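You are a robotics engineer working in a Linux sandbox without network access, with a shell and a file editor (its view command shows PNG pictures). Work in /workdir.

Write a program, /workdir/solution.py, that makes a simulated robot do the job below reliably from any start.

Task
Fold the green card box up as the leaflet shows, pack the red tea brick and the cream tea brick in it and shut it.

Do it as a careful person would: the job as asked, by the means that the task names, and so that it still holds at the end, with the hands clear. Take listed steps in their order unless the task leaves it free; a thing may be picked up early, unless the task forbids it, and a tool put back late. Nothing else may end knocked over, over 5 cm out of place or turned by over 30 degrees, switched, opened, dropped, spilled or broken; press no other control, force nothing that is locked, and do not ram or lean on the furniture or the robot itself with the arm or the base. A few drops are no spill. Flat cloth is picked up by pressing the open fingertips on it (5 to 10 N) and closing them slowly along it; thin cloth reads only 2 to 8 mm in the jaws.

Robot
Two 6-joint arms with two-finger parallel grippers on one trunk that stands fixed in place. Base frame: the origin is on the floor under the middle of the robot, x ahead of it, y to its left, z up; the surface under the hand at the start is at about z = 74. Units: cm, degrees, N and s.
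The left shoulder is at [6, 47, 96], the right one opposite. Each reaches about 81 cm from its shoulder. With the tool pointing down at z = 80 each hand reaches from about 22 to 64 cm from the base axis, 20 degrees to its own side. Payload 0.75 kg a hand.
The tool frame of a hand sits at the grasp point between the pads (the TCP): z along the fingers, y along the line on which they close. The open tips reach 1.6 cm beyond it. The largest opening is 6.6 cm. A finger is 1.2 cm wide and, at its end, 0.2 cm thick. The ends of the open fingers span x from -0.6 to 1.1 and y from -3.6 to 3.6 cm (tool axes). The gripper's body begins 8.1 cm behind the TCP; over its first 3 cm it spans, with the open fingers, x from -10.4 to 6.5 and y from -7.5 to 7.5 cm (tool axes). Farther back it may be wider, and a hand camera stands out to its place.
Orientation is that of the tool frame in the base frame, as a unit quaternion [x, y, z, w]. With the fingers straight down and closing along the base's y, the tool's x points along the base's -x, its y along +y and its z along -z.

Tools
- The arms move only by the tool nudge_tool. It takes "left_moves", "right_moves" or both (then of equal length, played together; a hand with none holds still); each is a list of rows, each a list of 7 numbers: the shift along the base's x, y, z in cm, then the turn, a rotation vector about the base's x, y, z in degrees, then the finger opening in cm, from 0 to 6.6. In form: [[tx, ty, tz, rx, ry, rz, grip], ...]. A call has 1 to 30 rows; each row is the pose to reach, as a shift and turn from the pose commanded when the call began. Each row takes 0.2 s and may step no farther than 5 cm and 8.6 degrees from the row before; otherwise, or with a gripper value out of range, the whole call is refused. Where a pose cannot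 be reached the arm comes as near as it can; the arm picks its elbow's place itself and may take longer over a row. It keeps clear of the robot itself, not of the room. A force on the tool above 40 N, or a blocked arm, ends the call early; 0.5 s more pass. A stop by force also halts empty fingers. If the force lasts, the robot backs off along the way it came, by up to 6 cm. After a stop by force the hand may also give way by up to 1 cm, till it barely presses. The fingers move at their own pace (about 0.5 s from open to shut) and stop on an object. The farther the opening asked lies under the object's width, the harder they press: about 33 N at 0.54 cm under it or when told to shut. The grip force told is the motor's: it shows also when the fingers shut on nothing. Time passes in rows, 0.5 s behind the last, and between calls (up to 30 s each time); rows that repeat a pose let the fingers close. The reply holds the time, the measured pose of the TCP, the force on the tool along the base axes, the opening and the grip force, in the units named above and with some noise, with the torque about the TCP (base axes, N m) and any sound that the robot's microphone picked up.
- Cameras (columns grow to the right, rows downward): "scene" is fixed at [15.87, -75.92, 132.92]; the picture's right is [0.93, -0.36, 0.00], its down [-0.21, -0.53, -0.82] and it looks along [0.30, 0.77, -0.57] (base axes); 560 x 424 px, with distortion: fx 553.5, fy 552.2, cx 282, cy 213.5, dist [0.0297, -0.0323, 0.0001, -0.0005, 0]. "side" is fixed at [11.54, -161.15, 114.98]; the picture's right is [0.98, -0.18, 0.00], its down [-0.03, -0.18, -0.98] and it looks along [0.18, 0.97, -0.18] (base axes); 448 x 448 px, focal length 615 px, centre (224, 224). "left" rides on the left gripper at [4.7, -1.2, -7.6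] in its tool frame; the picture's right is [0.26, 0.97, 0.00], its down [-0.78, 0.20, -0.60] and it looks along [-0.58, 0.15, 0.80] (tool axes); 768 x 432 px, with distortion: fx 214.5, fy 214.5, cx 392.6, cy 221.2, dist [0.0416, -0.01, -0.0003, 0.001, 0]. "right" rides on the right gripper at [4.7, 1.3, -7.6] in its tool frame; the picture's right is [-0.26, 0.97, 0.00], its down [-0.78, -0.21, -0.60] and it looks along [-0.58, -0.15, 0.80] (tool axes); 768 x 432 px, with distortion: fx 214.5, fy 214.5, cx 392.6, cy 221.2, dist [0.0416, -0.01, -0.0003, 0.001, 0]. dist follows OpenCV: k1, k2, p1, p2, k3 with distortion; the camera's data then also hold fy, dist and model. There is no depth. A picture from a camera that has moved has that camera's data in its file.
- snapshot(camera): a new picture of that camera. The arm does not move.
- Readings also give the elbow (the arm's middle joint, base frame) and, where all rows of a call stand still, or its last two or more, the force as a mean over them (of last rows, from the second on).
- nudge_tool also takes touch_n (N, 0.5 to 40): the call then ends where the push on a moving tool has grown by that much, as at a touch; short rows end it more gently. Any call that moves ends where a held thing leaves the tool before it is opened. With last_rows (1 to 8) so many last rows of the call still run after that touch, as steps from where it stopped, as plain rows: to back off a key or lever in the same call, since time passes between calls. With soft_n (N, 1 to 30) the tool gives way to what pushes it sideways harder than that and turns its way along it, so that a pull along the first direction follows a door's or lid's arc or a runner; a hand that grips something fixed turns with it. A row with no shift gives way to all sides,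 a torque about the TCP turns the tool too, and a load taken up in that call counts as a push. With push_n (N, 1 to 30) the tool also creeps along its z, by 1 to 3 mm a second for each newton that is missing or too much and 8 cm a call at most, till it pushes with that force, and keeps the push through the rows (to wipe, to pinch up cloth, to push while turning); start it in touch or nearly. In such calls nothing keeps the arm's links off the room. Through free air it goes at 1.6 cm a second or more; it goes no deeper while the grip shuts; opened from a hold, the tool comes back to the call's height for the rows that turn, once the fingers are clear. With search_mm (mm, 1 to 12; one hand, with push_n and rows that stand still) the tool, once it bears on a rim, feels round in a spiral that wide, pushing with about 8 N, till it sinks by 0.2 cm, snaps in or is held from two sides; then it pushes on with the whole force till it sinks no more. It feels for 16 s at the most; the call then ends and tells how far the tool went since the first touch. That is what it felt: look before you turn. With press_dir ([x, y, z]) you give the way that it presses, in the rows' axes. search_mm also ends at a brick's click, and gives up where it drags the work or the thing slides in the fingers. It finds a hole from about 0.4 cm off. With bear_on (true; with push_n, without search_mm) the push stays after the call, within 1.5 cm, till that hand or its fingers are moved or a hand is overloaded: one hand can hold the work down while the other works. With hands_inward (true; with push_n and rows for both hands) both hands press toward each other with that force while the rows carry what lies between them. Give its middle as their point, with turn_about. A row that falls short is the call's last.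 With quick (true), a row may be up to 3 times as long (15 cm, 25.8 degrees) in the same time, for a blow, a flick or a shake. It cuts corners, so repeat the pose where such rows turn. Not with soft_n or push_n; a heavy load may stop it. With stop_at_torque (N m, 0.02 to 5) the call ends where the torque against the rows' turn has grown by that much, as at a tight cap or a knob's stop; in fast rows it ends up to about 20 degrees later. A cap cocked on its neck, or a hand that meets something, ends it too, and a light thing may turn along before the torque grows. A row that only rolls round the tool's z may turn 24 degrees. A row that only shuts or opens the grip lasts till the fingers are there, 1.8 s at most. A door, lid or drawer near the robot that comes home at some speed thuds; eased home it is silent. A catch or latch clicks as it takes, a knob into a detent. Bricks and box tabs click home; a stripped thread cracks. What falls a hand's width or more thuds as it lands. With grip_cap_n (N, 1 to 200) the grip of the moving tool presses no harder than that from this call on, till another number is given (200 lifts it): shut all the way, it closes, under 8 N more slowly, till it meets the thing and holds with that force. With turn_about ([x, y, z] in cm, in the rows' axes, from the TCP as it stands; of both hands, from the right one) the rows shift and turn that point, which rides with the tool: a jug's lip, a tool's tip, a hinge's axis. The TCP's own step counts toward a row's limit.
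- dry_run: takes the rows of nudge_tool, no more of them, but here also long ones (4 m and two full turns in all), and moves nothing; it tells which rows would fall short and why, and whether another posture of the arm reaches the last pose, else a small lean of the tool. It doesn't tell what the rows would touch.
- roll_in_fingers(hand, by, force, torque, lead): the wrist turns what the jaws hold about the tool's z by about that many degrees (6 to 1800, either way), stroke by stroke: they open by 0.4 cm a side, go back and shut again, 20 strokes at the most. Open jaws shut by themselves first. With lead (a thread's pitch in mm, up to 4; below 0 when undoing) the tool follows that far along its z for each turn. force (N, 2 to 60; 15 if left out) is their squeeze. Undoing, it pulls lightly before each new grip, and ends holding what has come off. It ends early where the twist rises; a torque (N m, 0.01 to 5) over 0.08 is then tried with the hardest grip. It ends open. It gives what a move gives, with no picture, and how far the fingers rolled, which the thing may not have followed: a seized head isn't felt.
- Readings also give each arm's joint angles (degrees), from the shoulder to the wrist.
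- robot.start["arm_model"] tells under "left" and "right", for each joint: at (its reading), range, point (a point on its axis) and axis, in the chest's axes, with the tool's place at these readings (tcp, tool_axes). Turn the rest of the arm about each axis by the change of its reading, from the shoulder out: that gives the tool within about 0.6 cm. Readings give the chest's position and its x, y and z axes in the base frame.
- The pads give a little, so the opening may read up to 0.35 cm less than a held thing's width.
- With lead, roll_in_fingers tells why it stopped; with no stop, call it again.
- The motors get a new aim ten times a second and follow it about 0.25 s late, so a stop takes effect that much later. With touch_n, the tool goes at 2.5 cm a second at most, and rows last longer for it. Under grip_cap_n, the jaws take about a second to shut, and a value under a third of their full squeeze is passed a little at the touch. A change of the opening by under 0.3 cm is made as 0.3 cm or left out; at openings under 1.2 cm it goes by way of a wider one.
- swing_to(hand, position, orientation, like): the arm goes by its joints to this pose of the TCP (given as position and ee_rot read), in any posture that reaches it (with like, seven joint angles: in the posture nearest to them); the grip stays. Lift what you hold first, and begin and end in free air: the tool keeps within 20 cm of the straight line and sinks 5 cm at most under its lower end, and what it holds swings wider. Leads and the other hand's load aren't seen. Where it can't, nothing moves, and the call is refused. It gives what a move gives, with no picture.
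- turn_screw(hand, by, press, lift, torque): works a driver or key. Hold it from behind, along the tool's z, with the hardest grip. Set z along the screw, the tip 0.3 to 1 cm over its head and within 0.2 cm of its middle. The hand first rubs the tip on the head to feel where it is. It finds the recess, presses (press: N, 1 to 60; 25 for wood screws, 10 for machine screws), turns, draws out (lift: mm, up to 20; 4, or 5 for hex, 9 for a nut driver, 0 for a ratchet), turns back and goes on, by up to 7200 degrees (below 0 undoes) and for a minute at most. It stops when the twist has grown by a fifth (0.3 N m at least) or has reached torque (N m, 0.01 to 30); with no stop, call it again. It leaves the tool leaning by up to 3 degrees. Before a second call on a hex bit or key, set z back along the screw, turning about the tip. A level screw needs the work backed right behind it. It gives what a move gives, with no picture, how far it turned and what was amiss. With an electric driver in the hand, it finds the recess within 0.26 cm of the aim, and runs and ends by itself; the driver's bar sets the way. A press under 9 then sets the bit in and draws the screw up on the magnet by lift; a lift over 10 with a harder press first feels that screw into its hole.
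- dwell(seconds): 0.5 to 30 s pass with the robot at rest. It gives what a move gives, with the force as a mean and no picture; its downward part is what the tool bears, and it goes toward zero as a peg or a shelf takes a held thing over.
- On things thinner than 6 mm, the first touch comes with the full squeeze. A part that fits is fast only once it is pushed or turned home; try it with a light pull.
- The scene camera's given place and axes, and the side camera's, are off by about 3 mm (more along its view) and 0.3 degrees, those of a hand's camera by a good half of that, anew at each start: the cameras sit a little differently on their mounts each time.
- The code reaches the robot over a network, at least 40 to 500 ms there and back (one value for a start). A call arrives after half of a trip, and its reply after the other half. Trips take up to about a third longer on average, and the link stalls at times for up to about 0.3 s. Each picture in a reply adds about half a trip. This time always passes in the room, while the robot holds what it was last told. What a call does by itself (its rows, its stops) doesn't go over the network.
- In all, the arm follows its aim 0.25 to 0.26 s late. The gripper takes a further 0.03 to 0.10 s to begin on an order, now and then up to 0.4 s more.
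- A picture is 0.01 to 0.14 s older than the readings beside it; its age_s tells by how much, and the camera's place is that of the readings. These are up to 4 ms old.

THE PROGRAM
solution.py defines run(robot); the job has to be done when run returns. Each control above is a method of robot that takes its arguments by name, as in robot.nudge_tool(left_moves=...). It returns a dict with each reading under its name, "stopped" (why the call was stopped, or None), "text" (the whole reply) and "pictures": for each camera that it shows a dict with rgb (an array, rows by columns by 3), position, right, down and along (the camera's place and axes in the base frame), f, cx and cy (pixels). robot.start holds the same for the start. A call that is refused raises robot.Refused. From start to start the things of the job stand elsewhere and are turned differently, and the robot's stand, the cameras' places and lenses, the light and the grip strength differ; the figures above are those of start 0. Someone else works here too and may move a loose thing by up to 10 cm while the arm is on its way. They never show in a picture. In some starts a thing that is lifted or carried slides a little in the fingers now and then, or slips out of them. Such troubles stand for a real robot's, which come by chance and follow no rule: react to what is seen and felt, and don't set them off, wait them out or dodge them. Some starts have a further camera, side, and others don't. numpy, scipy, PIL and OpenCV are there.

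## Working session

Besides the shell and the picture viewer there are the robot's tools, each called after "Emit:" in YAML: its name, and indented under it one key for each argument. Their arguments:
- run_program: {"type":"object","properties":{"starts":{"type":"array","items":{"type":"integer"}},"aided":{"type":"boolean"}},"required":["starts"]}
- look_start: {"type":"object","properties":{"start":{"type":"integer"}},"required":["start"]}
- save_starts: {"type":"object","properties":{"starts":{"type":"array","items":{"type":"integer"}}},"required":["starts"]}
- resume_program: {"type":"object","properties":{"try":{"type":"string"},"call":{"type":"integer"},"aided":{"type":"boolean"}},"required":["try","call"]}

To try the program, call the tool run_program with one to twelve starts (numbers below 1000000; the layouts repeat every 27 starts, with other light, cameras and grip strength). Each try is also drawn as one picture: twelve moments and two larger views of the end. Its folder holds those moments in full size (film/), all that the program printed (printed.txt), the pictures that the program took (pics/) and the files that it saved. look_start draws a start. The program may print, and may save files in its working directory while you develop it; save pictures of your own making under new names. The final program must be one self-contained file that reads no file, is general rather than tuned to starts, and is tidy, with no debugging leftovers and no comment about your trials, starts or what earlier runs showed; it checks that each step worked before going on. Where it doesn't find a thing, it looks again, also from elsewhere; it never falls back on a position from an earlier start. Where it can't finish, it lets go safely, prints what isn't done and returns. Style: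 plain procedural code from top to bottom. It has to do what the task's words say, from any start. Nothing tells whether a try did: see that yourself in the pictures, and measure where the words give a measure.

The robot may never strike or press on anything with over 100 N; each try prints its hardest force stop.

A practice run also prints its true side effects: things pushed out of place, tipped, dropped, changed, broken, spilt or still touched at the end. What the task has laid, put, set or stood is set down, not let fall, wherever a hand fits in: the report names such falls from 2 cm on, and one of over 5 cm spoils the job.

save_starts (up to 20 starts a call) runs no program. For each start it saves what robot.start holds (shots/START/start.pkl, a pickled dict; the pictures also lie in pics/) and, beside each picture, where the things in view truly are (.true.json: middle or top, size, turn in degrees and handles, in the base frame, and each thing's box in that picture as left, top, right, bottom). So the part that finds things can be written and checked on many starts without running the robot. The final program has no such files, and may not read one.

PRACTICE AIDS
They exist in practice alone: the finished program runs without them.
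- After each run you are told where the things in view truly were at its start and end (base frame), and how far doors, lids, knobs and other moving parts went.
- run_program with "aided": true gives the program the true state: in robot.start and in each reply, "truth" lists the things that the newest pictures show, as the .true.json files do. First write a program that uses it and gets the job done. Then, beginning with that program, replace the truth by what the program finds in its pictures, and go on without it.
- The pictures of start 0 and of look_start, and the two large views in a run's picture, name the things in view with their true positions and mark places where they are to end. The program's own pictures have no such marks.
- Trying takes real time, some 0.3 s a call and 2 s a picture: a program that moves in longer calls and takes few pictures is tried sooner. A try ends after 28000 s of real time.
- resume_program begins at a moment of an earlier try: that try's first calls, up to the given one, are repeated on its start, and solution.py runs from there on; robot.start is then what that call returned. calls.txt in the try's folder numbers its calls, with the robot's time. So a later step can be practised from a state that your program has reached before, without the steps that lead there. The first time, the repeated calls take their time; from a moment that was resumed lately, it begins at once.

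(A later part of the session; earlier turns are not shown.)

```bash
cd /workdir; cat src/60_fold.py src/62_ears.py; cat dev/h.py; cat dev/trace.py; cat dev/exp_prise.py
```

```text
# ---------------------------------------------------------------- folding panels that lie on the table

# panel: the middle of its crease, the way out to its edge, its width
STRIPS = {'flap': ((-23.8, 0), (-1, 0), 3.2), 'inner': ((11.36, 0), (1, 0), 4.39)}
for tag, sign in SIGN.items():
    STRIPS['side' + tag] = ((0, sign * 7.65), (0, sign), 4.15)
    STRIPS['wing' + tag] = ((-18.4, sign * 7.2), (0, sign), 3.35)
MOST_LEAN = 42


def slope(name):
    """The angle between a panel and the table."""
    return sum(X[ANGLE[part]] for part in (('front', 'top', 'inner') if name == 'inner' else (name,)))


def across(out, lean, style):
    """Tool axes with the jaws across a crease. The fingers lean inward, and tilt along the crease as the style says."""
    (cos, sin), (flip, tilt) = ray(lean), style
    opens = out * cos + EZ * sin
    return turn(opens * tilt) @ axes(out * sin - EZ * cos, flip * opens)


def corner(style):
    """How much lower than the middle of a tilted fingertip its corner lies."""
    return 0.5 * abs(np.sin(style[1] * RAD))


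def straddle(name, style, inset, lean, grip, lift=0.0):
    """Tool pose with one fingertip on the card inside a crease and the other, leaning up from it, outside."""
    (u, v), out, _ = STRIPS[name]
    out = toward(*out, 0)
    M = across(out, lean, style)
    height = CARD + lift + 0.2 * max(np.sin(lean * RAD), 0)
    return at(u, v, height) - out * inset - M @ tip_of(-style[0], grip) - across(out, lean, (1, 0))[:, 2] * corner(style), M, grip


def astride(name, style, angle, radius, grip):
    """Tool pose with the fingers on either face of a panel, their tips at a radius from its crease."""
    (u, v), out, _ = STRIPS[name]
    out, (cos, sin) = toward(*out, 0), ray(angle)
    M = across(out, angle - 90, style)
    return at(u, v, CARD / 2) + (out * cos + EZ * sin) * (radius + corner(style)) - M @ TIP, M, grip


def best_style(hand, way_for):
    """The way round of the jaws and the least tilt that leave a way room enough: that room, and the style."""
    best = None
    for tilt in (0, 10, -10, 18, -18, 25, -25, 32, -32):
        for flip in (1, -1):
            spare = min(room(hand, way_for((flip, tilt))), 1.5) - 0.02 * abs(tilt)
            best = (spare, (flip, tilt)) if best is None or spare > best[0] else best
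        if best[0] > 1.3 - 0.02 * abs(tilt):
            break
    return best


def fingertip(hand, side):
    p, M = tool(hand)
    return p + M @ tip_of(side, opening(hand))


def feel_flat_edge(hand, name, style, inset, grip):
    """Rolls on the outer fingertip, which stands on the table, till the inner one lands. Gives that lean."""
    lean, lowest = -(CARD / grip) / RAD - 3, np.inf
    for _ in range(9):
        ARM[hand]['spot'] = tip_of(0, grip)
        go(hand, *straddle(name, style, inset, lean, grip, -CARD - grip * np.sin(lean * RAD)), push=-EZ * 6)
        height = fingertip(hand, style[0])[2]
        if height > lowest + 0.025:
            break
        lean, lowest = lean + 1, min(lowest, height)
    return lean - max(height - lowest, 0) / grip / RAD


def prise(hand, name, style):
    """Grips from the card inside the crease to the panel's edge, and turns the hand up about the inner fingertip.

    The edge of a flat panel is held by friction alone, so once it is off the table the hand presses and grips harder.
    """
    (u, v), out, width = STRIPS[name]
    out, rest, flip = toward(*out, 0), max(slope(name), 0), style[0]
    flat = rest < 4
    inset = min(5.8 - width * np.cos(rest * RAD), 1.2 + rest / 16, 2.4)
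    lean, span = -5.5 if flat else -1, inset + width * np.cos(rest * RAD)

    def turned(first, last, count):
        return [(*straddle(name, style, inset, angle, np.interp(angle, (lean, MOST_LEAN), (span - 0.2, width)))[:2], None)
                for angle in np.linspace(first, last, count + 1)[1:]]

    go(hand, *straddle(name, style, inset, lean, span + 0.7, width * np.sin(rest * RAD) + 0.9), pace=2.0)
    settle(hand)
    lean = feel_flat_edge(hand, name, style, inset, span + 0.7) - 0.8 if flat else lean - 0.45
    press = -EZ * (24 if flat else 18)
    ARM[hand]['spot'] = tip_of(-flip * (0.6 if flat else 1), span)
    go(hand, *straddle(name, style, inset, lean, span + 0.7), push=-EZ * 4, rest=0)
    go(hand, push=press, rest=0)
    go(hand, *straddle(name, style, inset, lean, span - 0.2)[:2], width - 1.4, push=press - out * 3, grip_cap_n=12, rest=3)
    ARM[hand]['spot'] = tip_of(-flip, span)
    caught=(opening(hand), round(float(fingertip(hand,flip)[2]-fingertip(hand,-flip)[2]),2))  # dev
    if flat:
        follow(hand, turned(lean, lean + 4, 2), rest=0)
        go(hand, push=press - EZ * np.clip(26 - NOW['reply'][hand + '_ft_force'][2], 0, 11) - out * 4)
        follow(hand, turned(lean + 4, 17, 7), rest=0, grip_cap_n=(15, 19, 17)[NOW['tries'] % 3])
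    follow(hand, turned(17, MOST_LEAN, 5) if flat else turned(lean, MOST_LEAN, 9), spin=6, push=-EZ * 18 - out * 3)
    note(hand, f'prise {name} rest {rest:.0f} a {inset:.1f} lean {lean:.1f} span {span:.2f} got {caught}->{opening(hand)} f {NOW["reply"][hand+"_finger_force"]}', name)  # dev
    inset = (at(u, v, 0) - fingertip(hand, -flip)) @ out
    way = [straddle(name, style, inset, *step) for step in np.linspace((MOST_LEAN, opening(hand)), (30, 6.2), 5)]
    go(hand, *way[0], push=-EZ * 8, grip_cap_n=200, rest=0)
    follow(hand, way[1:], push=-EZ * 4, rest=0)
    follow(hand, [straddle(name, style, inset, 30, 6.2, 0.5)], push=(0, 0, 0), rest=0)
    follow(hand, [straddle(name, style, inset, 30, 6.2, 5), over(name, style)], pace=2.0, spin=7)


def over(name, style):
    return straddle(name, style, 3.0, 0, 6.6, 6)


def bending(name, style, inset, angle):
    """Tool pose with one fingertip planted inside a crease and the other on the panel's outer face."""
    radius, (cos, sin) = 0.62 * min(STRIPS[name][2], inset), ray(angle)
    span, height = inset + radius * cos + sin * CARD / 2, radius * sin - (1 + cos) * CARD / 2
    return straddle(name, style, inset, np.arctan2(height, span) / RAD, min(np.hypot(span, height), 6.6))


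def bend(hand, name, style, goal):
    """Turns a raised panel on about its crease, well past upright, since it springs back."""
    rest, width = slope(name), STRIPS[name][2]
    inset = min(width + 0.6, 5.9 - width * np.cos(rest * RAD))
    go(hand, *straddle(name, style, inset, 5, 6.6, 4), pace=2.0)
    settle(hand, 0.2)
    ARM[hand]['spot'] = tip_of(-style[0], 4)
    go(hand, *straddle(name, style, inset, 5, 6.6), push=-EZ * 3, rest=0)
    go(hand, push=-EZ * 14, rest=0)
    follow(hand, [bending(name, style, inset, angle) for angle in np.linspace(rest, goal, 14)], push=-EZ * 18, rest=3)
    note(hand, f'bend {name} rest {rest:.0f} g {opening(hand)} f {NOW["reply"][hand+"_finger_force"]} tips {local(fingertip(hand,-style[0]))} {local(fingertip(hand,style[0]))} want {goal}', name)  # dev
    NOW['robot'].dwell(seconds=10)
    follow(hand, [bending(name, style, inset, angle) for angle in np.linspace(goal, 0.6 * goal - 5, 6)[1:]]
           + [straddle(name, style, inset, 12, 6.6)], push=-EZ * 5, rest=0)
    go(hand, *straddle(name, style, inset, 12, 6.6, 0.5), push=(0, 0, 0), rest=0)
    follow(hand, [straddle(name, style, inset, 12, 6.6, 4.5), over(name, style)], pace=2.0, spin=7)


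def strip_way(name, style):
    return [straddle(name, style, inset, lean, 5) for inset, lean in ((1.2, -5), (1.2, 20), (2.7, MOST_LEAN), (4.2, 30))]


def plan_strip(name):
    """The room there is for folding a panel up, and the style and the hand that have most."""
    (u, v), out, width = STRIPS[name]
    landing = at(u, v, 0) + np.outer((-4.5, width + 1.2), toward(*out, 0))
    ground = min(on_table(landing).min(), gap_to_things(landing[1:]) - 1)
    if ground < 0:
        return ground, None, None
    plans = [(*best_style(hand, lambda style: strip_way(name, style)), hand) for hand in HANDS]
    spare, style, hand = max(plans, key=lambda plan: plan[0])
    return min(spare - 0.015 * abs(style[1]), ground + 0.5), style, hand


def work_strip(name, goal):
    """Lifts a panel, or bends it on to a goal once it stands high enough for that."""
    arrange(lambda: plan_strip(name)[0], LID_POSE if hangs_on(name, 'lid') else (40, 13, -50))
    _, style, hand = plan_strip(name)
    park(other(hand))
    approach(hand, lambda: over(name, style))
    NOW['tries'] += 1
    low = slope(name) < (37, 46)[NOW['tries'] % 3 > 0]
    try:
        if low:
            prise(hand, name, style)
        else:
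            NOW['bends'] += 1
            bend(hand, name, style, goal)
    finally:
        expect({name: slope(name) + 22 if low else 0.55 * goal})
        doubt(slice(0, 3), 0.9)
    look(hand)
    for _ in range(0 if slope(name) < 46 else 3):
        before = X[:3].copy(), slope(name)
        expect({name: slope(name)}, 20)
        look(hand, False)
        if apart(X[:3], before[0]) < 0.8 and abs(slope(name) - before[1]) < 5:
            break


def fold_strip(name, goal, enough):
    """Bends a panel up to a goal, so that it springs back to about enough; each further bend gains less."""
    NOW.update(tries=0, bends=0)
    till(lambda: slope(name) >= enough + 3 - 3 * NOW['bends'], lambda: work_strip(name, goal), 14, f'the {name} is not up')


def fold_sides():
    for name in sorted(('side+', 'side-'), key=lambda name: -plan_strip(name)[0]):
        fold_strip(name, 150, 78)
# ---------------------------------------------------------------- holding the card down, folding the ears

PIN_SPOTS = {'right': [(13.5, 0), (14, -5.5), (14, 5.5), (9, -4), (2, -1)],
             'left': [(-2, 0), (-9, 0), (-14, 0), (-14, 5), (-20, 0)]}


def pinning(hand, u, v, tilt, roll):
    """Tool pose with the shut fingertips on a spot of the card."""
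    M = leaning(own_way(hand, at(u, v, 0)), tilt, roll)
    return at(u, v, CARD + 0.5 * np.sin(tilt * RAD) * abs(np.cos(roll * RAD))) - M @ TIP, M, 0.0


def plan_pin(hand, spots, other_way):
    """The room a hand has for pressing on one of some spots while the other works, and what gives its pose there."""
    best, card = (-np.inf, None), raised_card()
    for k, (u, v) in enumerate(spots):
        for tilt, roll in itertools.product(range(0, 43, 6), (0, 155, -155, 90, -90)):
            pose_for = functools.partial(pinning, hand, u, v, tilt, roll)
            pose = pose_for()
            most = min(1.5, margin(hand, [pose, drawn_back(pose, 6)]) / 2 - 1, on_table(at(u, v, 0)) - 1)
            most -= 0.1 * k + 0.005 * tilt
            if most > best[0]:
                spare = min(most, room(hand, [pose], other_way), 3 * gap_to_hand(pose, card) - 1)
                best = (spare, pose_for) if spare > best[0] else best
    return best


def drawn_back(pose, back, up=0.0):
    p, M, grip = pose
    return p - M[:, 2] * back + EZ * up, M, grip


def pin(hand, pose_for, force):
    approach(hand, lambda: drawn_back(pose_for(), 3, 6))
    ARM[hand]['spot'] = TIP
    follow(hand, [drawn_back(pose_for(), 3, 2), drawn_back(pose_for(), 0, 0.5)], pace=2.0, rest=0)
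    go(hand, *pose_for(), push=-EZ * force)


def unpin(hand):
    go(hand, push=(0, 0, 0), rest=0)
    go(hand, *drawn_back(aimed(hand), 4, 6), pace=2.0)


def pinching(name, spot, along, flip, grip, angles, back=0.0):
    """Tool pose with the fingers on either face of a panel; spot and along are given on the flat blank."""
    place, own = on_panel(name, spot, angles)
    M = axes(own @ [*along, 0], flip * own[:, 2])
    return place - M @ (TIP + EZ * back), M, grip


def on_ear(name, style, angle, grip, back=0.0):
    (u, v), (flip, lean) = PANELS[name][1], style
    along = ray(lean)[::-1] * np.sign([u, -v])
    return pinching(name, (u + 3.0 * np.sign(u), 10.0 * np.sign(v)), along, flip, grip, {name: angle}, back)


def plan_ear(name):
    """Which hand folds an ear, how, and where the other one holds the card down; first comes the room it has."""
    plans = []
    for hand in HANDS:
        for style in [(flip, lean) for lean in (0, 8, -8, 16, -16) for flip in (1, -1)]:
            way = [on_ear(name, style, angle, 0) for angle in range(0, 151, 30)] + [on_ear(name, style, 0, 0, 5)]
            plans.append((min(room(hand, way), 2) - 0.02 * abs(style[1]), hand, style, way))
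    plans = sorted(plans, key=lambda plan: -plan[0])[:3]
    for k, (spare, hand, style, way) in enumerate(plans):
        pin_spare, pose_for = plan_pin(other(hand), PIN_SPOTS[other(hand)], way) if spare > 0 else (spare, None)
        plans[k] = min(spare, pin_spare), hand, style, pose_for
    return max(plans, key=lambda plan: plan[0])


def roll_ear(hand, name, style, goal):
    """Pinches an ear from above and rolls it round its crease."""
    rest = X[ANGLE[name]]
    go(hand, *on_ear(name, style, rest, 2.4, 2.2))
    settle(hand, 0.2)
    go(hand, *on_ear(name, style, rest, 2.4))
    go(hand, grip=0)
    caught=opening(hand)  # dev
    follow(hand, [on_ear(name, style, angle, 0) for angle in np.linspace(rest, goal, 20)[1:]], spin=8, rest=4)
    note(hand, f'ear {name} got {caught}->{opening(hand)} want {goal}', name)  # dev
    NOW['robot'].dwell(seconds=10)
    back = 0.62 * goal - 3
    follow(hand, [on_ear(name, style, angle, 0) for angle in np.linspace(goal, back, 9)[1:]], spin=8, rest=0)
    go(hand, grip=2.4)
    go(hand, *on_ear(name, style, back, 2.4, 5), pace=2.0)


def has_sunk(side):
    """Whether a side stands too low while it can still be bent on, with both its ears straight."""
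    return X[ANGLE[side]] < 72 and max(X[ANGLE[name]] for name in NAMES if PANELS[name][0] == side) < 15


def work_ear(name):
    if has_sunk(PANELS[name][0]):
        fold_strip(PANELS[name][0], 150, 78)
        NOW['bends'] = 0
    arrange(lambda: plan_ear(name)[0], (40, 13, -50))
    _, hand, style, pose_for = plan_ear(name)
    park(hand)
    pin(other(hand), pose_for, 16)
    approach(hand, lambda: on_ear(name, style, X[ANGLE[name]], 2.4, 5))
    if has_sunk(PANELS[name][0]):
        raise Jam('the side has sprung back')
    try:
        roll_ear(hand, name, style, 147)
    finally:
        expect({name: 75}, 28)
    NOW['bends'] += 1
    unpin(other(hand))
    look(hand)


def fold_ears():
    for name in ('front ear+', 'back ear+', 'back ear-', 'front ear-'):
        NOW['bends'] = 0
        till(lambda: X[ANGLE[name]] >= 83 - 2 * NOW['bends'], lambda: work_ear(name), 5, f'the {name} is not in')
"""dev harness: loads src/*.py into one namespace"""
import sys,glob,pickle,time; sys.path.insert(0,'/workdir/dev')
for _f in sorted(glob.glob('/workdir/src/*.py')): exec(compile(open(_f).read(),_f,'exec'))
from rec import Rec,read,unpack,pack
import lib
np.set_printoptions(precision=2,suppress=True,linewidth=200)
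TN={'front':'front wall','top':'wall top','inner':'inner wall','back':'back wall','lid':'lid','flap':'lid flap'}
for m,w in (('+','right'),('-','left')): TN.update({'side'+m:w+' side','front ear'+m:w+' front ear','back ear'+m:w+' back ear','wing'+m:w+' lid wing'})
SHORT={n:n.replace('front ear','fe').replace('back ear','be').replace('side','s').replace('wing','w') for n in NAMES}
def true_state(truth,x=None):
    """box state from truth (nan where not listed)"""
    th=lib.tstate(truth); s=np.full(17,np.nan)
    for n,t in TN.items():
        if t in th: s[ANGLE[n]]=th[t]['now']
    P=[(PANELS[n][1],th[TN[n]]['pivot']) for n in ('front','back','side+','side-') if TN[n] in th]
    if '' in th: P.append(((0,0),th['']['centre']))
    if len(P)>=2:
        a=np.array([complex(*p[0]) for p in P]); b=np.array([complex(*p[1][:2]) for p in P])
        r=((b-b.mean())*(a-a.mean()).conj()).sum(); r/=abs(r); c=b.mean()-r*a.mean(); s[:3]=c.real,c.imag,np.degrees(np.angle(r))
    return s,(th['']['tilt'],th['']['centre'][2]) if '' in th else None
def fmt(s): return f"({s[0]:.2f},{s[1]:.2f},{s[2]:.1f}) "+' '.join(f"{SHORT[n]}={s[ANGLE[n]]:.0f}" for n in NAMES[1:] if abs(s[ANGLE[n]])>=1.5)
def peek(tag='',cams=('scene',),use=False):
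    s=np.full(17,np.nan); t=None
    for c in cams:
        r=NOW['robot'].snapshot(camera=c); s1,t1=true_state(r['truth']); s=np.where(np.isnan(s),s1,s); t=t or t1
    print(f"#{NOW['robot'].n} {tag} TRUE",fmt(s),'' if t is None or (t[0]==0 and t[1]<74.25) else f'tilt {t}')
    if use: X[:17]=np.where(np.isnan(s),X[:17],s)
    return s
def local(p): return turn(EZ*X[2]).T@(p-at(0,0,0))
def tell(h,tag=''):
    p,M=tool(h); a=aimed(h); B=turn(EZ*X[2]).T; r=NOW['reply']
    print(f"#{NOW['robot'].n} {tag} {h[0]} tcp {local(p)} miss {B@(p-a[0])} rot {(B@turn_of(M@a[1].T)).round(1)} F {(B@r[h+'_ft_force']).round(0)} g {r[h+'_grip_width']} {r[h+'_finger_force']}",r['stopped'] or '')
def draw(view,state,sc=1):
    im=cv2.resize(np.ascontiguousarray(view['rgb'][:,:,::-1]),None,fx=sc,fy=sc,interpolation=cv2.INTER_CUBIC); m=cv2.resize(view['hidden'],None,fx=sc,fy=sc)
    im[(m>0)&(cv2.erode(m,np.ones((3,3),'u1'))==0)]=(255,128,0)
    _,pix,nor,_=edges_in_view(view,state,np.ones(len(NAMES),bool))
    if len(pix):
        off,found=find_edges(view,pix,nor,np.full(len(pix),3.0))
        for p,ok in zip((pix+0.5)*sc-0.5,found&(abs(off)<1.2)): cv2.circle(im,(int(p[0]*16),int(p[1]*16)),16,(255,0,255) if ok else (0,0,255),-1,cv2.LINE_AA,4)
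    return im
import copy
def snap_state(): return copy.deepcopy((X,COV.astype('f8'),ARM,{k:(pack(v) if k=='reply' else v) for k,v in NOW.items() if k not in ('robot','view','views','floor')},BRICKS))
def set_state(st):
    X[:],COV[:]=st[:2]
    for h in HANDS: ARM[h].clear(); ARM[h].update({'unsure':np.eye(6)*0.2,**copy.deepcopy(st[2][h])})
    NOW.update(copy.deepcopy(st[3])); NOW.setdefault('floor',np.array([[-99.,0]])); NOW.setdefault('locked',set()); BRICKS.clear(); BRICKS.update(copy.deepcopy(st[4]) if st[4:] else {})
def mark(name):
    n=NOW['robot'].n; print(f'== mark {name} call {n}')
    with open('marks.pkl','ab') as f: pickle.dump((name,n,snap_state()),f)
def restore(robot,run,name):
    _,n,st=[m for m in read(run,'marks.pkl') if (m[0]==name if isinstance(name,str) else m[1]<=name)][-1]
    n=n if isinstance(name,str) else name
    set_state(st); NOW['robot']=Rec(robot,n)
_send=send
def ang(name,cam='left'):
    r=NOW['robot'].snapshot(camera=cam); s=true_state(r['truth'])[0]; X[:17]=np.where(np.isnan(s),X[:17],s); return s[ANGLE[name]]
def note(hand,text,name=None):
    if name:
        r=NOW['robot'].snapshot(camera=hand); t=true_state(r['truth'])[0]; text+=" is "+"/".join(f"{t[ANGLE[n]]:.0f}" for n in (('front','top','inner') if name=='inner' else (name,)))
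    print(f"#{NOW['robot'].n}",text)
def heard(): return [l for l in NOW['reply']['text'].split('\n') if any(w in l for w in ('sound','click','hear','thud','micro'))]
def offline(run,name):
    _,n,st=[m for m in read(run,'marks.pkl') if (m[0]==name if isinstance(name,str) else m[1]<=name)][-1]; set_state(st)

# ---- new dev hooks
def send(*a,**k):
    try: _send(*a,**k)
    finally:
        with open('marks.pkl','ab') as f: pickle.dump((NOW['robot'].n,NOW['robot'].n,snap_state()),f)

def report(hand,found):
    tr=NOW['robot'].last.get('truth'); m,n=NOW['fit']; out=f"#{NOW['robot'].n} {hand[0]} {'ok' if found else 'MISS'} {m.sum():.0f}/{n.sum():.0f}"
    if NOW.get('unmet') and found: out+=' unmet '+','.join(SHORT[k] for k in NOW['unmet'])
    if unknown(): out+=' unk '+','.join(SHORT[k] for k in unknown())
    if tr:
        s,t=true_state(tr); d=X[:17]-s; d[2]=wrap(d[2])
        out+=f" d({d[0]:.1f},{d[1]:.1f},{d[2]:.1f}) "+' '.join(f"{SHORT[k]}={s[ANGLE[k]]:.0f}"+(f"[{X[ANGLE[k]]:.0f}]" if abs(d[ANGLE[k]])>2.5 else '') for k in NAMES[1:] if abs(s[ANGLE[k]])>=2 or abs(d[ANGLE[k]])>2.5)
        if t and (t[0]>0 or t[1]>74.25): out+=f' tilt {t}'
    else: out+=' '+fmt(X)
    print(out)
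def report_brick(colour,score,place):
    tr=[t for t in NOW['robot'].last.get('truth',[]) if t['name']=='tea brick']; out=f"#{NOW['robot'].n} brick {colour} {score:.2f} {np.array(place).round(1)}"
    if tr:
        t=min(tr,key=lambda t:np.hypot(t['centre'][0]-place[0],t['centre'][1]-place[1])); out+=f" d({place[0]-t['centre'][0]:.1f},{place[1]-t['centre'][1]:.1f},{(place[2]-t['yaw']+90)%180-90:.0f})"
    print(out)
def note(hand,text,name=None):
    if name and 'truth' in NOW['robot'].start:
        r=NOW['robot'].snapshot(camera=hand); t,tl=true_state(r['truth']); text+=" is "+"/".join(f"{t[ANGLE[n]]:.0f}" for n in {'inner':WALL,'lid':('back','lid','flap')}.get(name,(name,)))
        if tl and tl[0]>2: text+=f' tilt {tl[0]}'
    print(f"#{NOW['robot'].n}",text)
DEV={}
def dev_steps(steps):
    if 'resume' in DEV: restore(NOW['robot'].rb,*DEV['resume'])
    if 'then' in DEV: DEV['then']()
    names=[n for n,_ in steps]; find=lambda w:[k for k,n in enumerate(names) if w in n][0]
    return steps[find(DEV.get('first','find')):find(DEV.get('last','shut'))+1]

# ---- quiet logging: everything goes to log.txt in the try's folder when run on the robot
import builtins,os
_seen={}
def print(*a,**k):
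    if 'robot' in NOW and hasattr(NOW['robot'],'rb') and not DEV.get('loud'):
        with open('log.txt','a') as f: builtins.print(*a,file=f,**k)
        if str(a[0]).startswith('Stopped'): builtins.print(*a)
    else: builtins.print(*a,**k)
def report(hand,found):
    tr=NOW['robot'].last.get('truth'); m,n=NOW['fit']; out=f"#{NOW['robot'].n} {hand[0]} {'' if found else 'MISS '}{m.sum():.0f}/{n.sum():.0f}"
    if NOW.get('unmet') and found: out+=' unmet '+','.join(SHORT[k] for k in NOW['unmet'])
    if unknown(): out+=' unk '+','.join(SHORT[k] for k in unknown())
    s,t=true_state(tr) if tr else (X[:17].copy(),None)
    d=X[:17]-s; d[2]=wrap(d[2])
    if tr and np.abs((d[:3]-_seen.get('d',0))*[1,1,0.3]).max()>0.2: out+=f" d({d[0]:.1f},{d[1]:.1f},{d[2]:.1f})"; _seen['d']=d[:3]
    if apart(X[:3],_seen.get('pose',0))>0.7: out+=f" at({X[0]:.1f},{X[1]:.1f},{X[2]:.0f})"; _seen['pose']=X[:3].copy()
    for k in NAMES[1:]:
        now=np.array([s[ANGLE[k]],X[ANGLE[k]]])
        if not np.isnan(now[0]) and np.abs(now-_seen.get(k,0)).max()>2.5:
            out+=f" {SHORT[k]}={now[0]:.0f}"+(f"[{now[1]:.0f}]" if abs(now[0]-now[1])>2.5 else ''); _seen[k]=now
    if t and (t[0]>1 or t[1]>74.3): out+=f' tilt {t}'
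    print(out)
import sys; sys.path.insert(0,'/workdir/dev')
import h; from h import *
# trace.py RUN hand first last : fingertips after each move
run,hand,a,b=sys.argv[1],sys.argv[2],int(sys.argv[3]),int(sys.argv[4])
for name,n,st in read(run,'marks.pkl'):
    if a<=n<=b and not isinstance(name,str):
        set_state(st); r=NOW['reply']; B=turn(EZ*X[2]).T; p,M=tool(hand); am=aimed(hand)
        print(n,'tips',local(fingertip(hand,1)),local(fingertip(hand,-1)),'miss',B@(p-am[0]),'push',(B@ARM[hand]['push']).round(0),'F',(B@r[hand+'_ft_force']).round(0),'g',r[hand+'_grip_width'],(r['stopped'] or '')[:30])
import sys; sys.path.insert(0,'/workdir/dev')
import h
from h import *
def theta(hand,name):
    r=NOW['robot'].snapshot(camera=hand); return true_state(r['truth'])[0][ANGLE[name]]
def trial(name,cap=12,P=24,share=0.6,inward=3,dl=0.8,cap2=None,inset=1.2,leans=(1.5,3,4.5,6,8,10,13),stop=6,P2=None,extra=0.7,pre=None):
    _,style,hand=plan_strip(name); approach(hand,lambda:over(name,style))
    (u,v),out,width=STRIPS[name]; out,flip=toward(*out,0),style[0]; span=inset+width
    go(hand,*straddle(name,style,inset,-5.5,span+extra,0.9),pace=2.0); settle(hand)
    lean=feel_flat_edge(hand,name,style,inset,span+extra)-dl
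    press=-EZ*P; ARM[hand]['spot']=tip_of(-flip*share,span)
    go(hand,*straddle(name,style,inset,lean,span+extra),push=-EZ*4,rest=0); go(hand,push=press,rest=0)
    go(hand,*straddle(name,style,inset,lean,span-0.2)[:2],width-1.4,push=press-out*inward,grip_cap_n=cap,rest=3)
    c=at(u,v,0)
    def st(): return f"[{opening(hand):.2f} f{NOW['reply'][hand+'_finger_force']:.0f} in{(c-fingertip(hand,-flip))@out:.2f} dz{fingertip(hand,flip)[2]-fingertip(hand,-flip)[2]:.2f}]"
    txt=f"{name} cap{cap}/{cap2} P{P} sh{share} inw{inward} dl{dl} a{inset} lean{lean:.1f} "+st()
    if cap2: go(hand,grip_cap_n=cap2,rest=3); txt+=st()
    if pre: pre(locals()); txt+=st()
    ARM[hand]['spot']=tip_of(-flip,span)
    for d in leans:
        f=d/(MOST_LEAN-lean)
        go(hand,*straddle(name,style,inset,lean+d,span-0.2+(width-span)*f)[:2],push=-EZ*(P2 or P)-out*inward,rest=0)
        t=theta(hand,name); txt+=f" {d}:{t:.1f}"+st()
        if t>stop or opening(hand)<width-0.5: break
    if t>stop:
        go(hand,*straddle(name,style,inset,lean+2,span-0.2)[:2],rest=0)
    go(hand,grip=span+0.9,push=-EZ*3,grip_cap_n=200,rest=0); go(hand,*straddle(name,style,inset,0,span+0.9,1.5),push=(0,0,0),rest=0); go(hand,*over(name,style),pace=2.0)
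    look(hand); t=theta(hand,name); X[ANGLE[name]]=t
    builtins.print(txt,f'-> rest {t:.1f}'); return t
def trial2(name,cap=12,P=24,share=0.6,inward=3,dl=0.8,inset=1.2,stages=((6,4),(12,4),(20,4),(32,4),(45,3)),P2=None,extra=0.7,dwell=0,cap2=None,want=0):
    _,style,hand=plan_strip(name); park(other(hand)); approach(hand,lambda:over(name,style))
    (u,v),out,width=STRIPS[name]; out,flip=toward(*out,0),style[0]; span=inset+width
    go(hand,*straddle(name,style,inset,-5.5,span+extra,0.9),pace=2.0); settle(hand)
    lean=feel_flat_edge(hand,name,style,inset,span+extra)-dl
    press=-EZ*P; ARM[hand]['spot']=tip_of(-flip*share,span)
    go(hand,*straddle(name,style,inset,lean,span+extra),push=-EZ*4,rest=0); go(hand,push=press,rest=0)
    go(hand,*straddle(name,style,inset,lean,span-0.2)[:2],width-1.4,push=press-out*inward,grip_cap_n=cap,rest=3)
    c=at(u,v,0)
    def st(): return f"[{opening(hand):.2f} f{NOW['reply'][hand+'_finger_force']:.0f} in{(c-fingertip(hand,-flip))@out:.2f} F{NOW['reply'][hand+'_ft_force'][2]:.0f}]"
    txt=f"{name} {hand[0]} cap{cap}/{cap2} P{P} sh{share} inw{inward} a{inset} lean{lean:.1f} "+st()
    ARM[hand]['spot']=tip_of(-flip,span); d0=0
    for k,(d1,n) in enumerate(stages):
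        follow(hand,[(*straddle(name,style,inset,lean+d,span-0.2+(width-span)*d/(MOST_LEAN-lean))[:2],None) for d in np.linspace(d0,d1,n+1)[1:]],spin=6,push=-EZ*(P2 or P)-out*inward,rest=0,**({'grip_cap_n':cap2} if cap2 and k==1 else {})); d0=d1
        t=theta(hand,name); txt+=f" {d1}:{t:.0f}"+st()
        if k==0 and want: P2=P+np.clip(want-NOW['reply'][hand+'_ft_force'][2],0,11); go(hand,push=-EZ*P2-out*inward); txt+=f' P2 {P2:.0f}'+st()
        if dwell and k==1: NOW['robot'].dwell(seconds=dwell)
        if opening(hand)<width-0.8: break
    a=(c-fingertip(hand,-flip))@out; l=min(lean+d0,30)
    go(hand,*straddle(name,style,a,l,6.2),push=-EZ*4,grip_cap_n=200,rest=0); go(hand,*straddle(name,style,a,l,6.2,4),push=(0,0,0),rest=0); go(hand,*over(name,style),pace=2.0)
    t=theta(hand,name); X[ANGLE[name]]=t; look(hand)
    builtins.print(txt,f'-> rest {t:.1f}'); return t
```

```bash
cd /workdir; for r in runs/080_* runs/086_*; do echo $r $(grep -h "lift is" $r/log.txt | awk '{print $4}' | tr '\n' ' '); done; grep -h prise runs/086_*/log.txt | cut -c1-150 | head -70
```

```text
runs/080_start54 60/7/6
runs/080_start56 59/8/7
runs/080_start58 -0/0/0 -0/0/0 -0/0/0 0/0/0 -0/0/0 -0/0/0 1/-0/0 58/8/7
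runs/080_start59 57/9/8
runs/080_start61
runs/080_start62 0/-0/-0 -0/0/0 0/-0/0 -0/0/0 -0/0/0 3/-1/-1 59/8/7
runs/080_start63 59/8/7
runs/080_start64 0/-0/0 0/1/1 60/7/6
runs/080_start67 0/0/1 60/8/6
runs/080_start68 0/-0/-0 -0/0/0 0/-0/-0 0/1/1 61/8/6
runs/086_start61 -0/0/0 1/-0/-0 0/-0/0 0/0/0 0/-0/-0 0/0/0 0/0/0 0/0/1 55/9/8
runs/086_start65 3/-1/-1 61/7/6
runs/086_start66 9/-1/-1 62/7/6
runs/086_start69 0/-0/-0 -0/0/0 0/-0/0 -0/0/0 0/-0/0 -0/0/0 0/-0/0 -0/0/0 0/-0/0 -0/0/0
runs/086_start70 -0/0/0 4/-1/-1 62/7/6
runs/086_start72 60/8/7
runs/086_start73 62/7/6
runs/086_start74 -0/0/0 -0/0/0 -0/0/0 -0/0/0 -0/0/0 0/-0/0 -0/0/0 -0/0/0 -0/0/0 -0/0/0
runs/086_start75 -0/0/0 0/-0/0 -0/0/0 -0/0/0 -0/0/0 -0/0/0 0/0/1 -0/0/0 0/0/1 0/-0/-0
runs/086_start76 56/9/7
runs/086_start77 57/9/8
runs/086_start80 -0/0/0 -0/0/1 -0/0/0 -0/0/1 0/-0/-0 -0/0/0 -0/0/0 0/-0/-0 -0/0/0 0/-0/-0
#85 prise side+ rest 0 a 1.2 lean -3.2 span 5.35 got (4.79, -0.28)->2.59 f 0.0 is 7
#99 prise side+ rest 5 a 1.5 lean -1.4 span 5.64 got (5.71, -0.12)->3.71 f 11.7 is 49
#113 prise side+ rest 25 a 2.0 lean -1.4 span 5.80 got (5.49, -0.14)->2.62 f 0.9 is 97
#162 prise side- rest 0 a 1.2 lean -2.9 span 5.35 got (4.83, -0.24)->2.55 f 0.0 is 10
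#175 prise side- rest 10 a 1.7 lean -1.4 span 5.80 got (5.98, -0.17)->3.74 f 4.9 is 54
#189 prise side- rest 27 a 2.1 lean -1.4 span 5.80 got (5.63, -0.16)->2.97 f 8.4 is 76
#200 prise side- rest 38 a 2.4 lean -1.4 span 5.65 got (4.34, -0.15)->2.69 f 0.0 is 116
#56 prise side- rest 0 a 1.2 lean -3.8 span 5.35 got (5.58, -0.27)->3.81 f 14.6 is 45
#69 prise side- rest 19 a 1.9 lean -1.4 span 5.80 got (5.58, -0.1)->3.03 f 0.6 is 107
#116 prise side+ rest 0 a 1.2 lean -3.8 span 5.35 got (4.93, -0.29)->2.58 f 0.0 is 7
#130 prise side+ rest 6 a 1.6 lean -1.4 span 5.71 got (5.78, -0.12)->4.35 f 7.0 is 51
#144 prise side+ rest 30 a 2.2 lean -1.4 span 5.80 got (5.07, -0.1)->2.86 f 5.4 is 82
#162 prise side+ rest 45 a 2.4 lean -1.4 span 5.32 got (3.98, -0.11)->2.69 f 0.0 is 114
#431 prise wing+ rest 0 a 1.2 lean -4.0 span 4.55 got (4.15, -0.27)->1.84 f 0.1 is 14
#443 prise wing+ rest 19 a 2.4 lean -1.4 span 5.55 got (5.61, -0.17)->2.86 f 0.0 is 124
#491 prise wing- rest 0 a 1.2 lean -3.7 span 4.55 got (3.98, -0.24)->1.87 f 0.2 is 15
#503 prise wing- rest 13 a 2.0 lean -1.4 span 5.26 got (5.0, -0.1)->3.43 f 8.4 is 83
#541 prise flap rest 0 a 1.2 lean -4.4 span 4.40 got (3.5, -0.23)->2.99 f 15.7 is 46
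#554 prise flap rest 21 a 2.4 lean -1.4 span 5.39 got (5.07, -0.09)->1.77 f 1.0 is 125
#67 prise side+ rest 0 a 1.2 lean -3.1 span 5.35 got (4.88, -0.24)->2.68 f 0.0 is 6
#78 prise side+ rest 6 a 1.6 lean -1.4 span 5.69 got (5.52, -0.14)->4.55 f 7.3 is 62
#91 prise side+ rest 30 a 2.2 lean -1.4 span 5.80 got (5.54, -0.14)->2.93 f 1.1 is 111
#136 prise side- rest 0 a 1.2 lean -3.6 span 5.35 got (5.24, -0.3)->3.52 f 15.9 is 45
#148 prise side- rest 18 a 1.8 lean -1.4 span 5.80 got (5.46, -0.15)->3.78 f 5.9 is 67
#161 prise side- rest 34 a 2.4 lean -1.4 span 5.80 got (5.26, -0.14)->2.64 f 0.0 is 115
#416 prise wing+ rest 0 a 1.2 lean -3.4 span 4.55 got (4.09, -0.26)->2.97 f 18.8 is 46
#428 prise wing+ rest 23 a 2.4 lean -1.4 span 5.49 got (5.02, -0.15)->3.01 f 8.1 is 87
#489 prise wing- rest 0 a 1.2 lean -4.2 span 4.55 got (4.07, -0.26)->2.88 f 18.7 is 46
#503 prise wing- rest 18 a 2.3 lean -1.4 span 5.50 got (5.28, -0.1)->2.46 f 0.6 is 118
#557 prise flap rest 0 a 1.2 lean -3.8 span 4.40 got (4.16, -0.25)->2.97 f 17.0 is 47
#569 prise flap rest 19 a 2.4 lean -1.4 span 5.42 got (5.21, -0.12)->2.84 f 0.1 is 114
#58 prise side- rest 0 a 1.2 lean -3.6 span 5.35 got (4.8, -0.24)->2.58 f 0.0 is 2
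#82 prise side- rest 0 a 1.2 lean -2.9 span 5.35 got (5.12, -0.22)->3.7 f 16.2 is 44
#95 prise side- rest 15 a 1.8 lean -1.4 span 5.80 got (5.36, -0.1)->3.56 f 8.6 is 63
#111 prise side- rest 26 a 2.1 lean -1.4 span 5.80 got (5.0, -0.05)->2.64 f 0.1 is 102
#168 prise side+ rest 0 a 1.2 lean -3.1 span 5.35 got (5.38, -0.29)->2.52 f 0.1 is 5
#189 prise side+ rest 3 a 1.4 lean -3.1 span 5.55 got (5.08, -0.28)->3.72 f 15.6 is 50
#203 prise side+ rest 19 a 1.9 lean -1.4 span 5.80 got (4.8, -0.11)->3.24 f 10.2 is 68
#217 prise side+ rest 34 a 2.4 lean -1.4 span 5.80 got (3.5, -0.09)->2.64 f 0.0 is 109
#66 prise side+ rest 0 a 1.2 lean -3.1 span 5.35 got (4.91, -0.26)->2.5 f 0.0 is 7
#77 prise side+ rest 9 a 1.7 lean -1.4 span 5.80 got (5.69, -0.15)->3.74 f 10.5 is 51
#90 prise side+ rest 22 a 2.0 lean -1.4 span 5.80 got (5.46, -0.17)->2.54 f 0.0 is 107
#127 prise side- rest 0 a 1.2 lean -3.1 span 5.35 got (5.3, -0.25)->2.69 f 0.0 is 13
#141 prise side- rest 13 a 1.8 lean -1.4 span 5.80 got (5.77, -0.12)->3.71 f 10.3 is 52
#154 prise side- rest 23 a 2.0 lean -1.4 span 5.80 got (5.54, -0.1)->3.16 f 10.9 is 72
#168 prise side- rest 31 a 2.3 lean -1.4 span 5.80 got (4.84, -0.14)->2.61 f 0.0 is 116
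#458 prise wing+ rest 0 a 1.2 lean -3.8 span 4.55 got (4.21, -0.27)->1.79 f 0.2 is 6
#476 prise wing+ rest 2 a 1.3 lean -5.0 span 4.67 got (3.47, -0.27)->2.92 f 13.9 is 53
#489 prise wing+ rest 26 a 2.4 lean -1.4 span 5.41 got (5.19, -0.15)->2.46 f 9.8 is 72
#505 prise wing+ rest 34 a 2.4 lean -1.4 span 5.16 got (4.25, -0.12)->1.95 f 0.1 is 122
#555 prise wing- rest 0 a 1.2 lean -3.6 span 4.55 got (4.1, -0.24)->1.79 f 0.0 is 15
#567 prise wing- rest 13 a 2.0 lean -1.4 span 5.29 got (5.15, -0.09)->3.28 f 9.3 is 82
#604 prise flap rest 0 a 1.2 lean -4.1 span 4.40 got (3.71, -0.24)->2.89 f 17.1 is 46
#615 prise flap rest 17 a 2.3 lean -1.4 span 5.34 got (5.19, -0.11)->1.72 f 1.1 is 124
#49 prise side+ rest 0 a 1.2 lean -3.1 span 5.35 got (5.42, -0.26)->2.69 f 0.1 is 11
#63 prise side+ rest 11 a 1.7 lean -1.4 span 5.80 got (5.8, -0.17)->4.26 f 7.0 is 62
#75 prise side+ rest 33 a 2.3 lean -1.4 span 5.80 got (4.75, -0.14)->2.72 f 0.0 is 110
#120 prise side- rest 0 a 1.2 lean -4.6 span 5.35 got (4.46, -0.3)->3.76 f 17.1 is 46
#133 prise side- rest 18 a 1.8 lean -1.4 span 5.80 got (5.83, -0.16)->3.9 f 5.6 is 68
#386 prise wing+ rest 0 a 1.2 lean -3.4 span 4.55 got (4.54, -0.25)->1.84 f 0.0 is 17
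#398 prise wing+ rest 23 a 2.4 lean -1.4 span 5.49 got (5.69, -0.12)->2.25 f 0.2 is 128
#446 prise wing- rest 0 a 1.2 lean -3.6 span 4.55 got (4.08, -0.26)->2.9 f 17.4 is 46
#462 prise wing- rest 14 a 2.1 lean -1.4 span 5.32 got (5.06, -0.14)->3.36 f 8.2 is 91
#514 prise flap rest 0 a 1.2 lean -3.7 span 4.40 got (3.88, -0.24)->2.9 f 16.7 is 47
#525 prise flap rest 19 a 2.4 lean -1.4 span 5.39 got (5.23, -0.11)->2.08 f 0.1 is 123
#66 prise side+ rest 0 a 1.2 lean -3.1 span 5.35 got (4.63, -0.26)->2.76 f 0.0 is 9
#77 prise side+ rest 9 a 1.7 lean -1.4 span 5.80 got (5.59, -0.17)->4.52 f 8.6 is 68
#88 prise side+ rest 36 a 2.4 lean -1.4 span 5.78 got (5.02, -0.17)->2.66 f 0.1 is 113
#126 prise side- rest 0 a 1.2 lean -3.6 span 5.35 got (4.85, -0.27)->2.62 f 0.1 is 6
#137 prise side- rest 7 a 1.7 lean -1.4 span 5.77 got (5.87, -0.11)->4.66 f 7.7 is 61
```

```bash
cd /workdir; python3 dev/trace.py 86_74 right 262 304 2>&1 | cut -c1-200; echo; grep -n "lift is" runs/086_start7[23]/log.txt; python3 dev/trace.py 86_74 left 259 268 | cut -c1-200
```

```text
263 tips [ 21.25 -29.89  25.33] [ 27.62 -30.21  25.31] miss [-0.02 -0.23  0.05] push [0. 0. 0.] F [0. 2. 0.] g 6.38 
264 tips [ 21.25 -29.89  25.33] [ 27.62 -30.21  25.31] miss [-0.02 -0.23  0.05] push [0. 0. 0.] F [-1.  2.  0.] g 6.38 
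265 tips [12.14 -0.01  7.88] [16.98 -0.04  6.04] miss [ 0.24 -0.02 -0.09] push [0. 0. 0.] F [ 1. -5.  1.] g 5.18 
267 tips [12.12  0.01  2.84] [16.95 -0.    0.98] miss [0.22 0.   0.06] push [0. 0. 0.] F [ 1. -5.  2.] g 5.18 
268 tips [11.88 -0.04  2.65] [16.71 -0.03  0.8 ] miss [-0.02 -0.03 -0.12] push [0. 0. 0.] F [ 1. -5.  1.] g 5.18 
269 tips [11.81  0.02  2.84] [16.63  0.03  0.97] miss [-0.09  0.02  0.05] push [0. 0. 0.] F [ 0. -5.  2.] g 5.18 
270 tips [11.93 -0.09  2.07] [16.73 -0.08  0.22] miss [ 0.02 -0.09  0.09] push [ 0.  0. -4.] F [ 2. -2. 10.] g 5.15 
271 tips [10.99 -0.19  2.  ] [15.68 -0.19  0.17] miss [-0.07 -0.18  0.04] push [-13.  -0.  -4.] F [12. -7.  8.] g 5.04 
272 tips [10.92 -0.18  2.02] [15.65 -0.18  0.18] miss [-0.12 -0.17  0.05] push [-13.  -0.  -1.] F [12. -4. -2.] g 5.07 
273 tips [10.94 -0.11  2.24] [15.64 -0.1   0.42] miss [-0.12 -0.09  0.12] push [-11.   0.   0.] F [10. -1. -2.] g 5.04 
274 tips [10.92 -0.07  2.26] [15.63 -0.05  0.44] miss [-0.13 -0.05 -0.09] push [-11.   0.   0.] F [ 9.  3. -4.] g 5.04 
275 tips [10.89 -0.02  2.54] [15.6  -0.01  0.73] miss [-0.14 -0.02 -0.11] push [-11.   0.   0.] F [ 8.  4. -3.] g 5.04 
276 tips [10.86 -0.01  3.02] [15.56 -0.02  1.2 ] miss [-0.13 -0.02 -0.02] push [-11.   0.   0.] F [ 9.  1. -3.] g 5.04 
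277 tips [ 6.02 -1.04  4.93] [10.55 -0.73  3.09] miss [-4.66 -0.83  0.22] push [-10.  -0.   1.] F [-0. -1. -3.] g 4.9 
278 tips [ 4.66 -0.28  8.81] [ 9.21 -0.21  6.99] miss [-1.21 -0.24  0.1 ] push [-3.  0.  0.] F [ 1. -1. -2.] g 4.9 
280 tips [10.94 -0.14  8.05] [15.51 -0.12  6.3 ] miss [-0.23 -0.13 -0.09] push [0. 0. 0.] F [-1.  6. -2.] g 4.9 
281 tips [10.93 -0.15  8.06] [15.5  -0.13  6.31] miss [-0.24 -0.14 -0.08] push [0. 0. 0.] F [-1.  6. -1.] g 4.9 
282 tips [10.94 -0.17  8.08] [15.52 -0.15  6.33] miss [-0.23 -0.16 -0.06] push [0. 0. 0.] F [-1.  5. -2.] g 4.9 
284 tips [ 21.35 -29.89  25.27] [ 27.75 -30.21  25.24] miss [-0.1  -0.06 -0.  ] push [0. 0. 0.] F [0. 5. 1.] g 6.41 
285 tips [ 21.45 -30.01  25.26] [ 27.85 -30.33  25.25] miss [-0.01 -0.17 -0.01] push [0. 0. 0.] F [ 0.  2. -0.] g 6.41 
286 tips [ 21.45 -30.01  25.26] [ 27.86 -30.34  25.25] miss [-0.   -0.18 -0.01] push [0. 0. 0.] F [ 1.  3. -1.] g 6.41 
287 tips [12.22 -0.1   7.88] [16.8  -0.13  6.15] miss [ 0.19 -0.11 -0.03] push [0. 0. 0.] F [ 1. -5.  1.] g 4.9 
289 tips [12.14 -0.12  2.71] [16.72 -0.13  0.95] miss [ 0.11 -0.12 -0.02] push [0. 0. 0.] F [0. 0. 1.] g 4.9 
290 tips [12.09  0.1   2.73] [16.66  0.1   0.97] miss [ 0.06  0.09 -0.  ] push [0. 0. 0.] F [-1.  2.  2.] g 4.9 
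291 tips [12.12 -0.11  1.9 ] [16.7  -0.11  0.15] miss [ 0.1  -0.11 -0.02] push [ 0.  0. -4.] F [ 1. -5.  9.] g 4.9 
292 tips [11.02 -0.16  1.96] [15.71 -0.17  0.12] miss [-0.04 -0.15 -0.01] push [-13.  -0.  -4.] F [13. -6.  7.] g 5.04 
293 tips [10.94 -0.16  1.96] [15.66 -0.15  0.12] miss [-0.11 -0.14 -0.01] push [-13.  -0.  -1.] F [12. -2. -1.] g 5.07 
294 tips [10.91 -0.11  2.01] [15.63 -0.09  0.17] miss [-0.13 -0.09 -0.11] push [-11.  -0.   0.] F [11. -2. -2.] g 5.07 
295 tips [10.95 -0.08  2.04] [15.65 -0.06  0.21] miss [-0.1  -0.06 -0.31] push [-11.  -0.   0.] F [10.  3. -4.] g 5.04 
296 tips [10.9  -0.05  2.47] [15.6  -0.06  0.64] miss [-0.13 -0.05 -0.19] push [-11.  -0.   0.] F [ 9.  1. -3.] g 5.04 
297 tips [10.85 -0.09  2.85] [15.55 -0.09  1.03] miss [-0.15 -0.08 -0.19] push [-11.  -0.   0.] F [ 9.  2. -3.] g 5.04 
298 tips [ 6.11 -0.91  4.86] [10.64 -0.6   3.01] miss [-4.56 -0.7   0.14] push [-10.   0.   1.] F [-0. -0. -3.] g 4.9 
299 tips [ 4.71 -0.24  8.68] [ 9.27 -0.15  6.87] miss [-1.15 -0.19 -0.02] push [-3. -0.  0.] F [-0. -1. -3.] g 4.9 
301 tips [11.08 -0.04  8.  ] [15.65 -0.    6.24] miss [-0.09 -0.01 -0.15] push [0. 0. 0.] F [-0.  6. -2.] g 4.9 
302 tips [11.08 -0.04  8.01] [15.65 -0.    6.25] miss [-0.09 -0.01 -0.14] push [0. 0. 0.] F [ 0.  6. -1.] g 4.9 
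303 tips [11.09 -0.05  8.04] [15.66 -0.02  6.28] miss [-0.08 -0.03 -0.11] push [0. 0. 0.] F [-0.  6. -1.] g 4.9 

runs/086_start72/log.txt:64:#284 lift is 60/8/7
runs/086_start73/log.txt:65:#289 lift is 62/7/6
261 tips [-3.73  3.82  9.23] [-3.73  3.82  9.23] miss [-0.11 -0.08 -0.07] push [0. 0. 0.] F [ 6.  1. -1.] g 0.0 
263 tips [-3.09  3.96  0.85] [-3.09  3.96  0.85] miss [-0.09 -0.03 -0.01] push [0. 0. 0.] F [-5. -1.  2.] g 0.0 
264 tips [-3.2   3.97  0.43] [-3.2   3.97  0.43] miss [-0.19 -0.02  0.07] push [  0.   0. -18.] F [-0. -2. 22.] g 0.0 
265 tips [-3.19  3.98  0.42] [-3.19  3.98  0.42] miss [-0.19 -0.02  0.06] push [  0.   0. -18.] F [ 1. -0. 21.] g 0.0 
267 tips [-3.08  3.83  0.42] [-3.08  3.83  0.42] miss [-0.19 -0.02  0.07] push [  0.   0. -18.] F [ 0. -1. 20.] g 0.0 
268 tips [-3.08  3.83  0.42] [-3.08  3.83  0.42] miss [-0.19 -0.02  0.07] push [  0.   0. -18.] F [ 1. -0. 21.] g 0.0 
```

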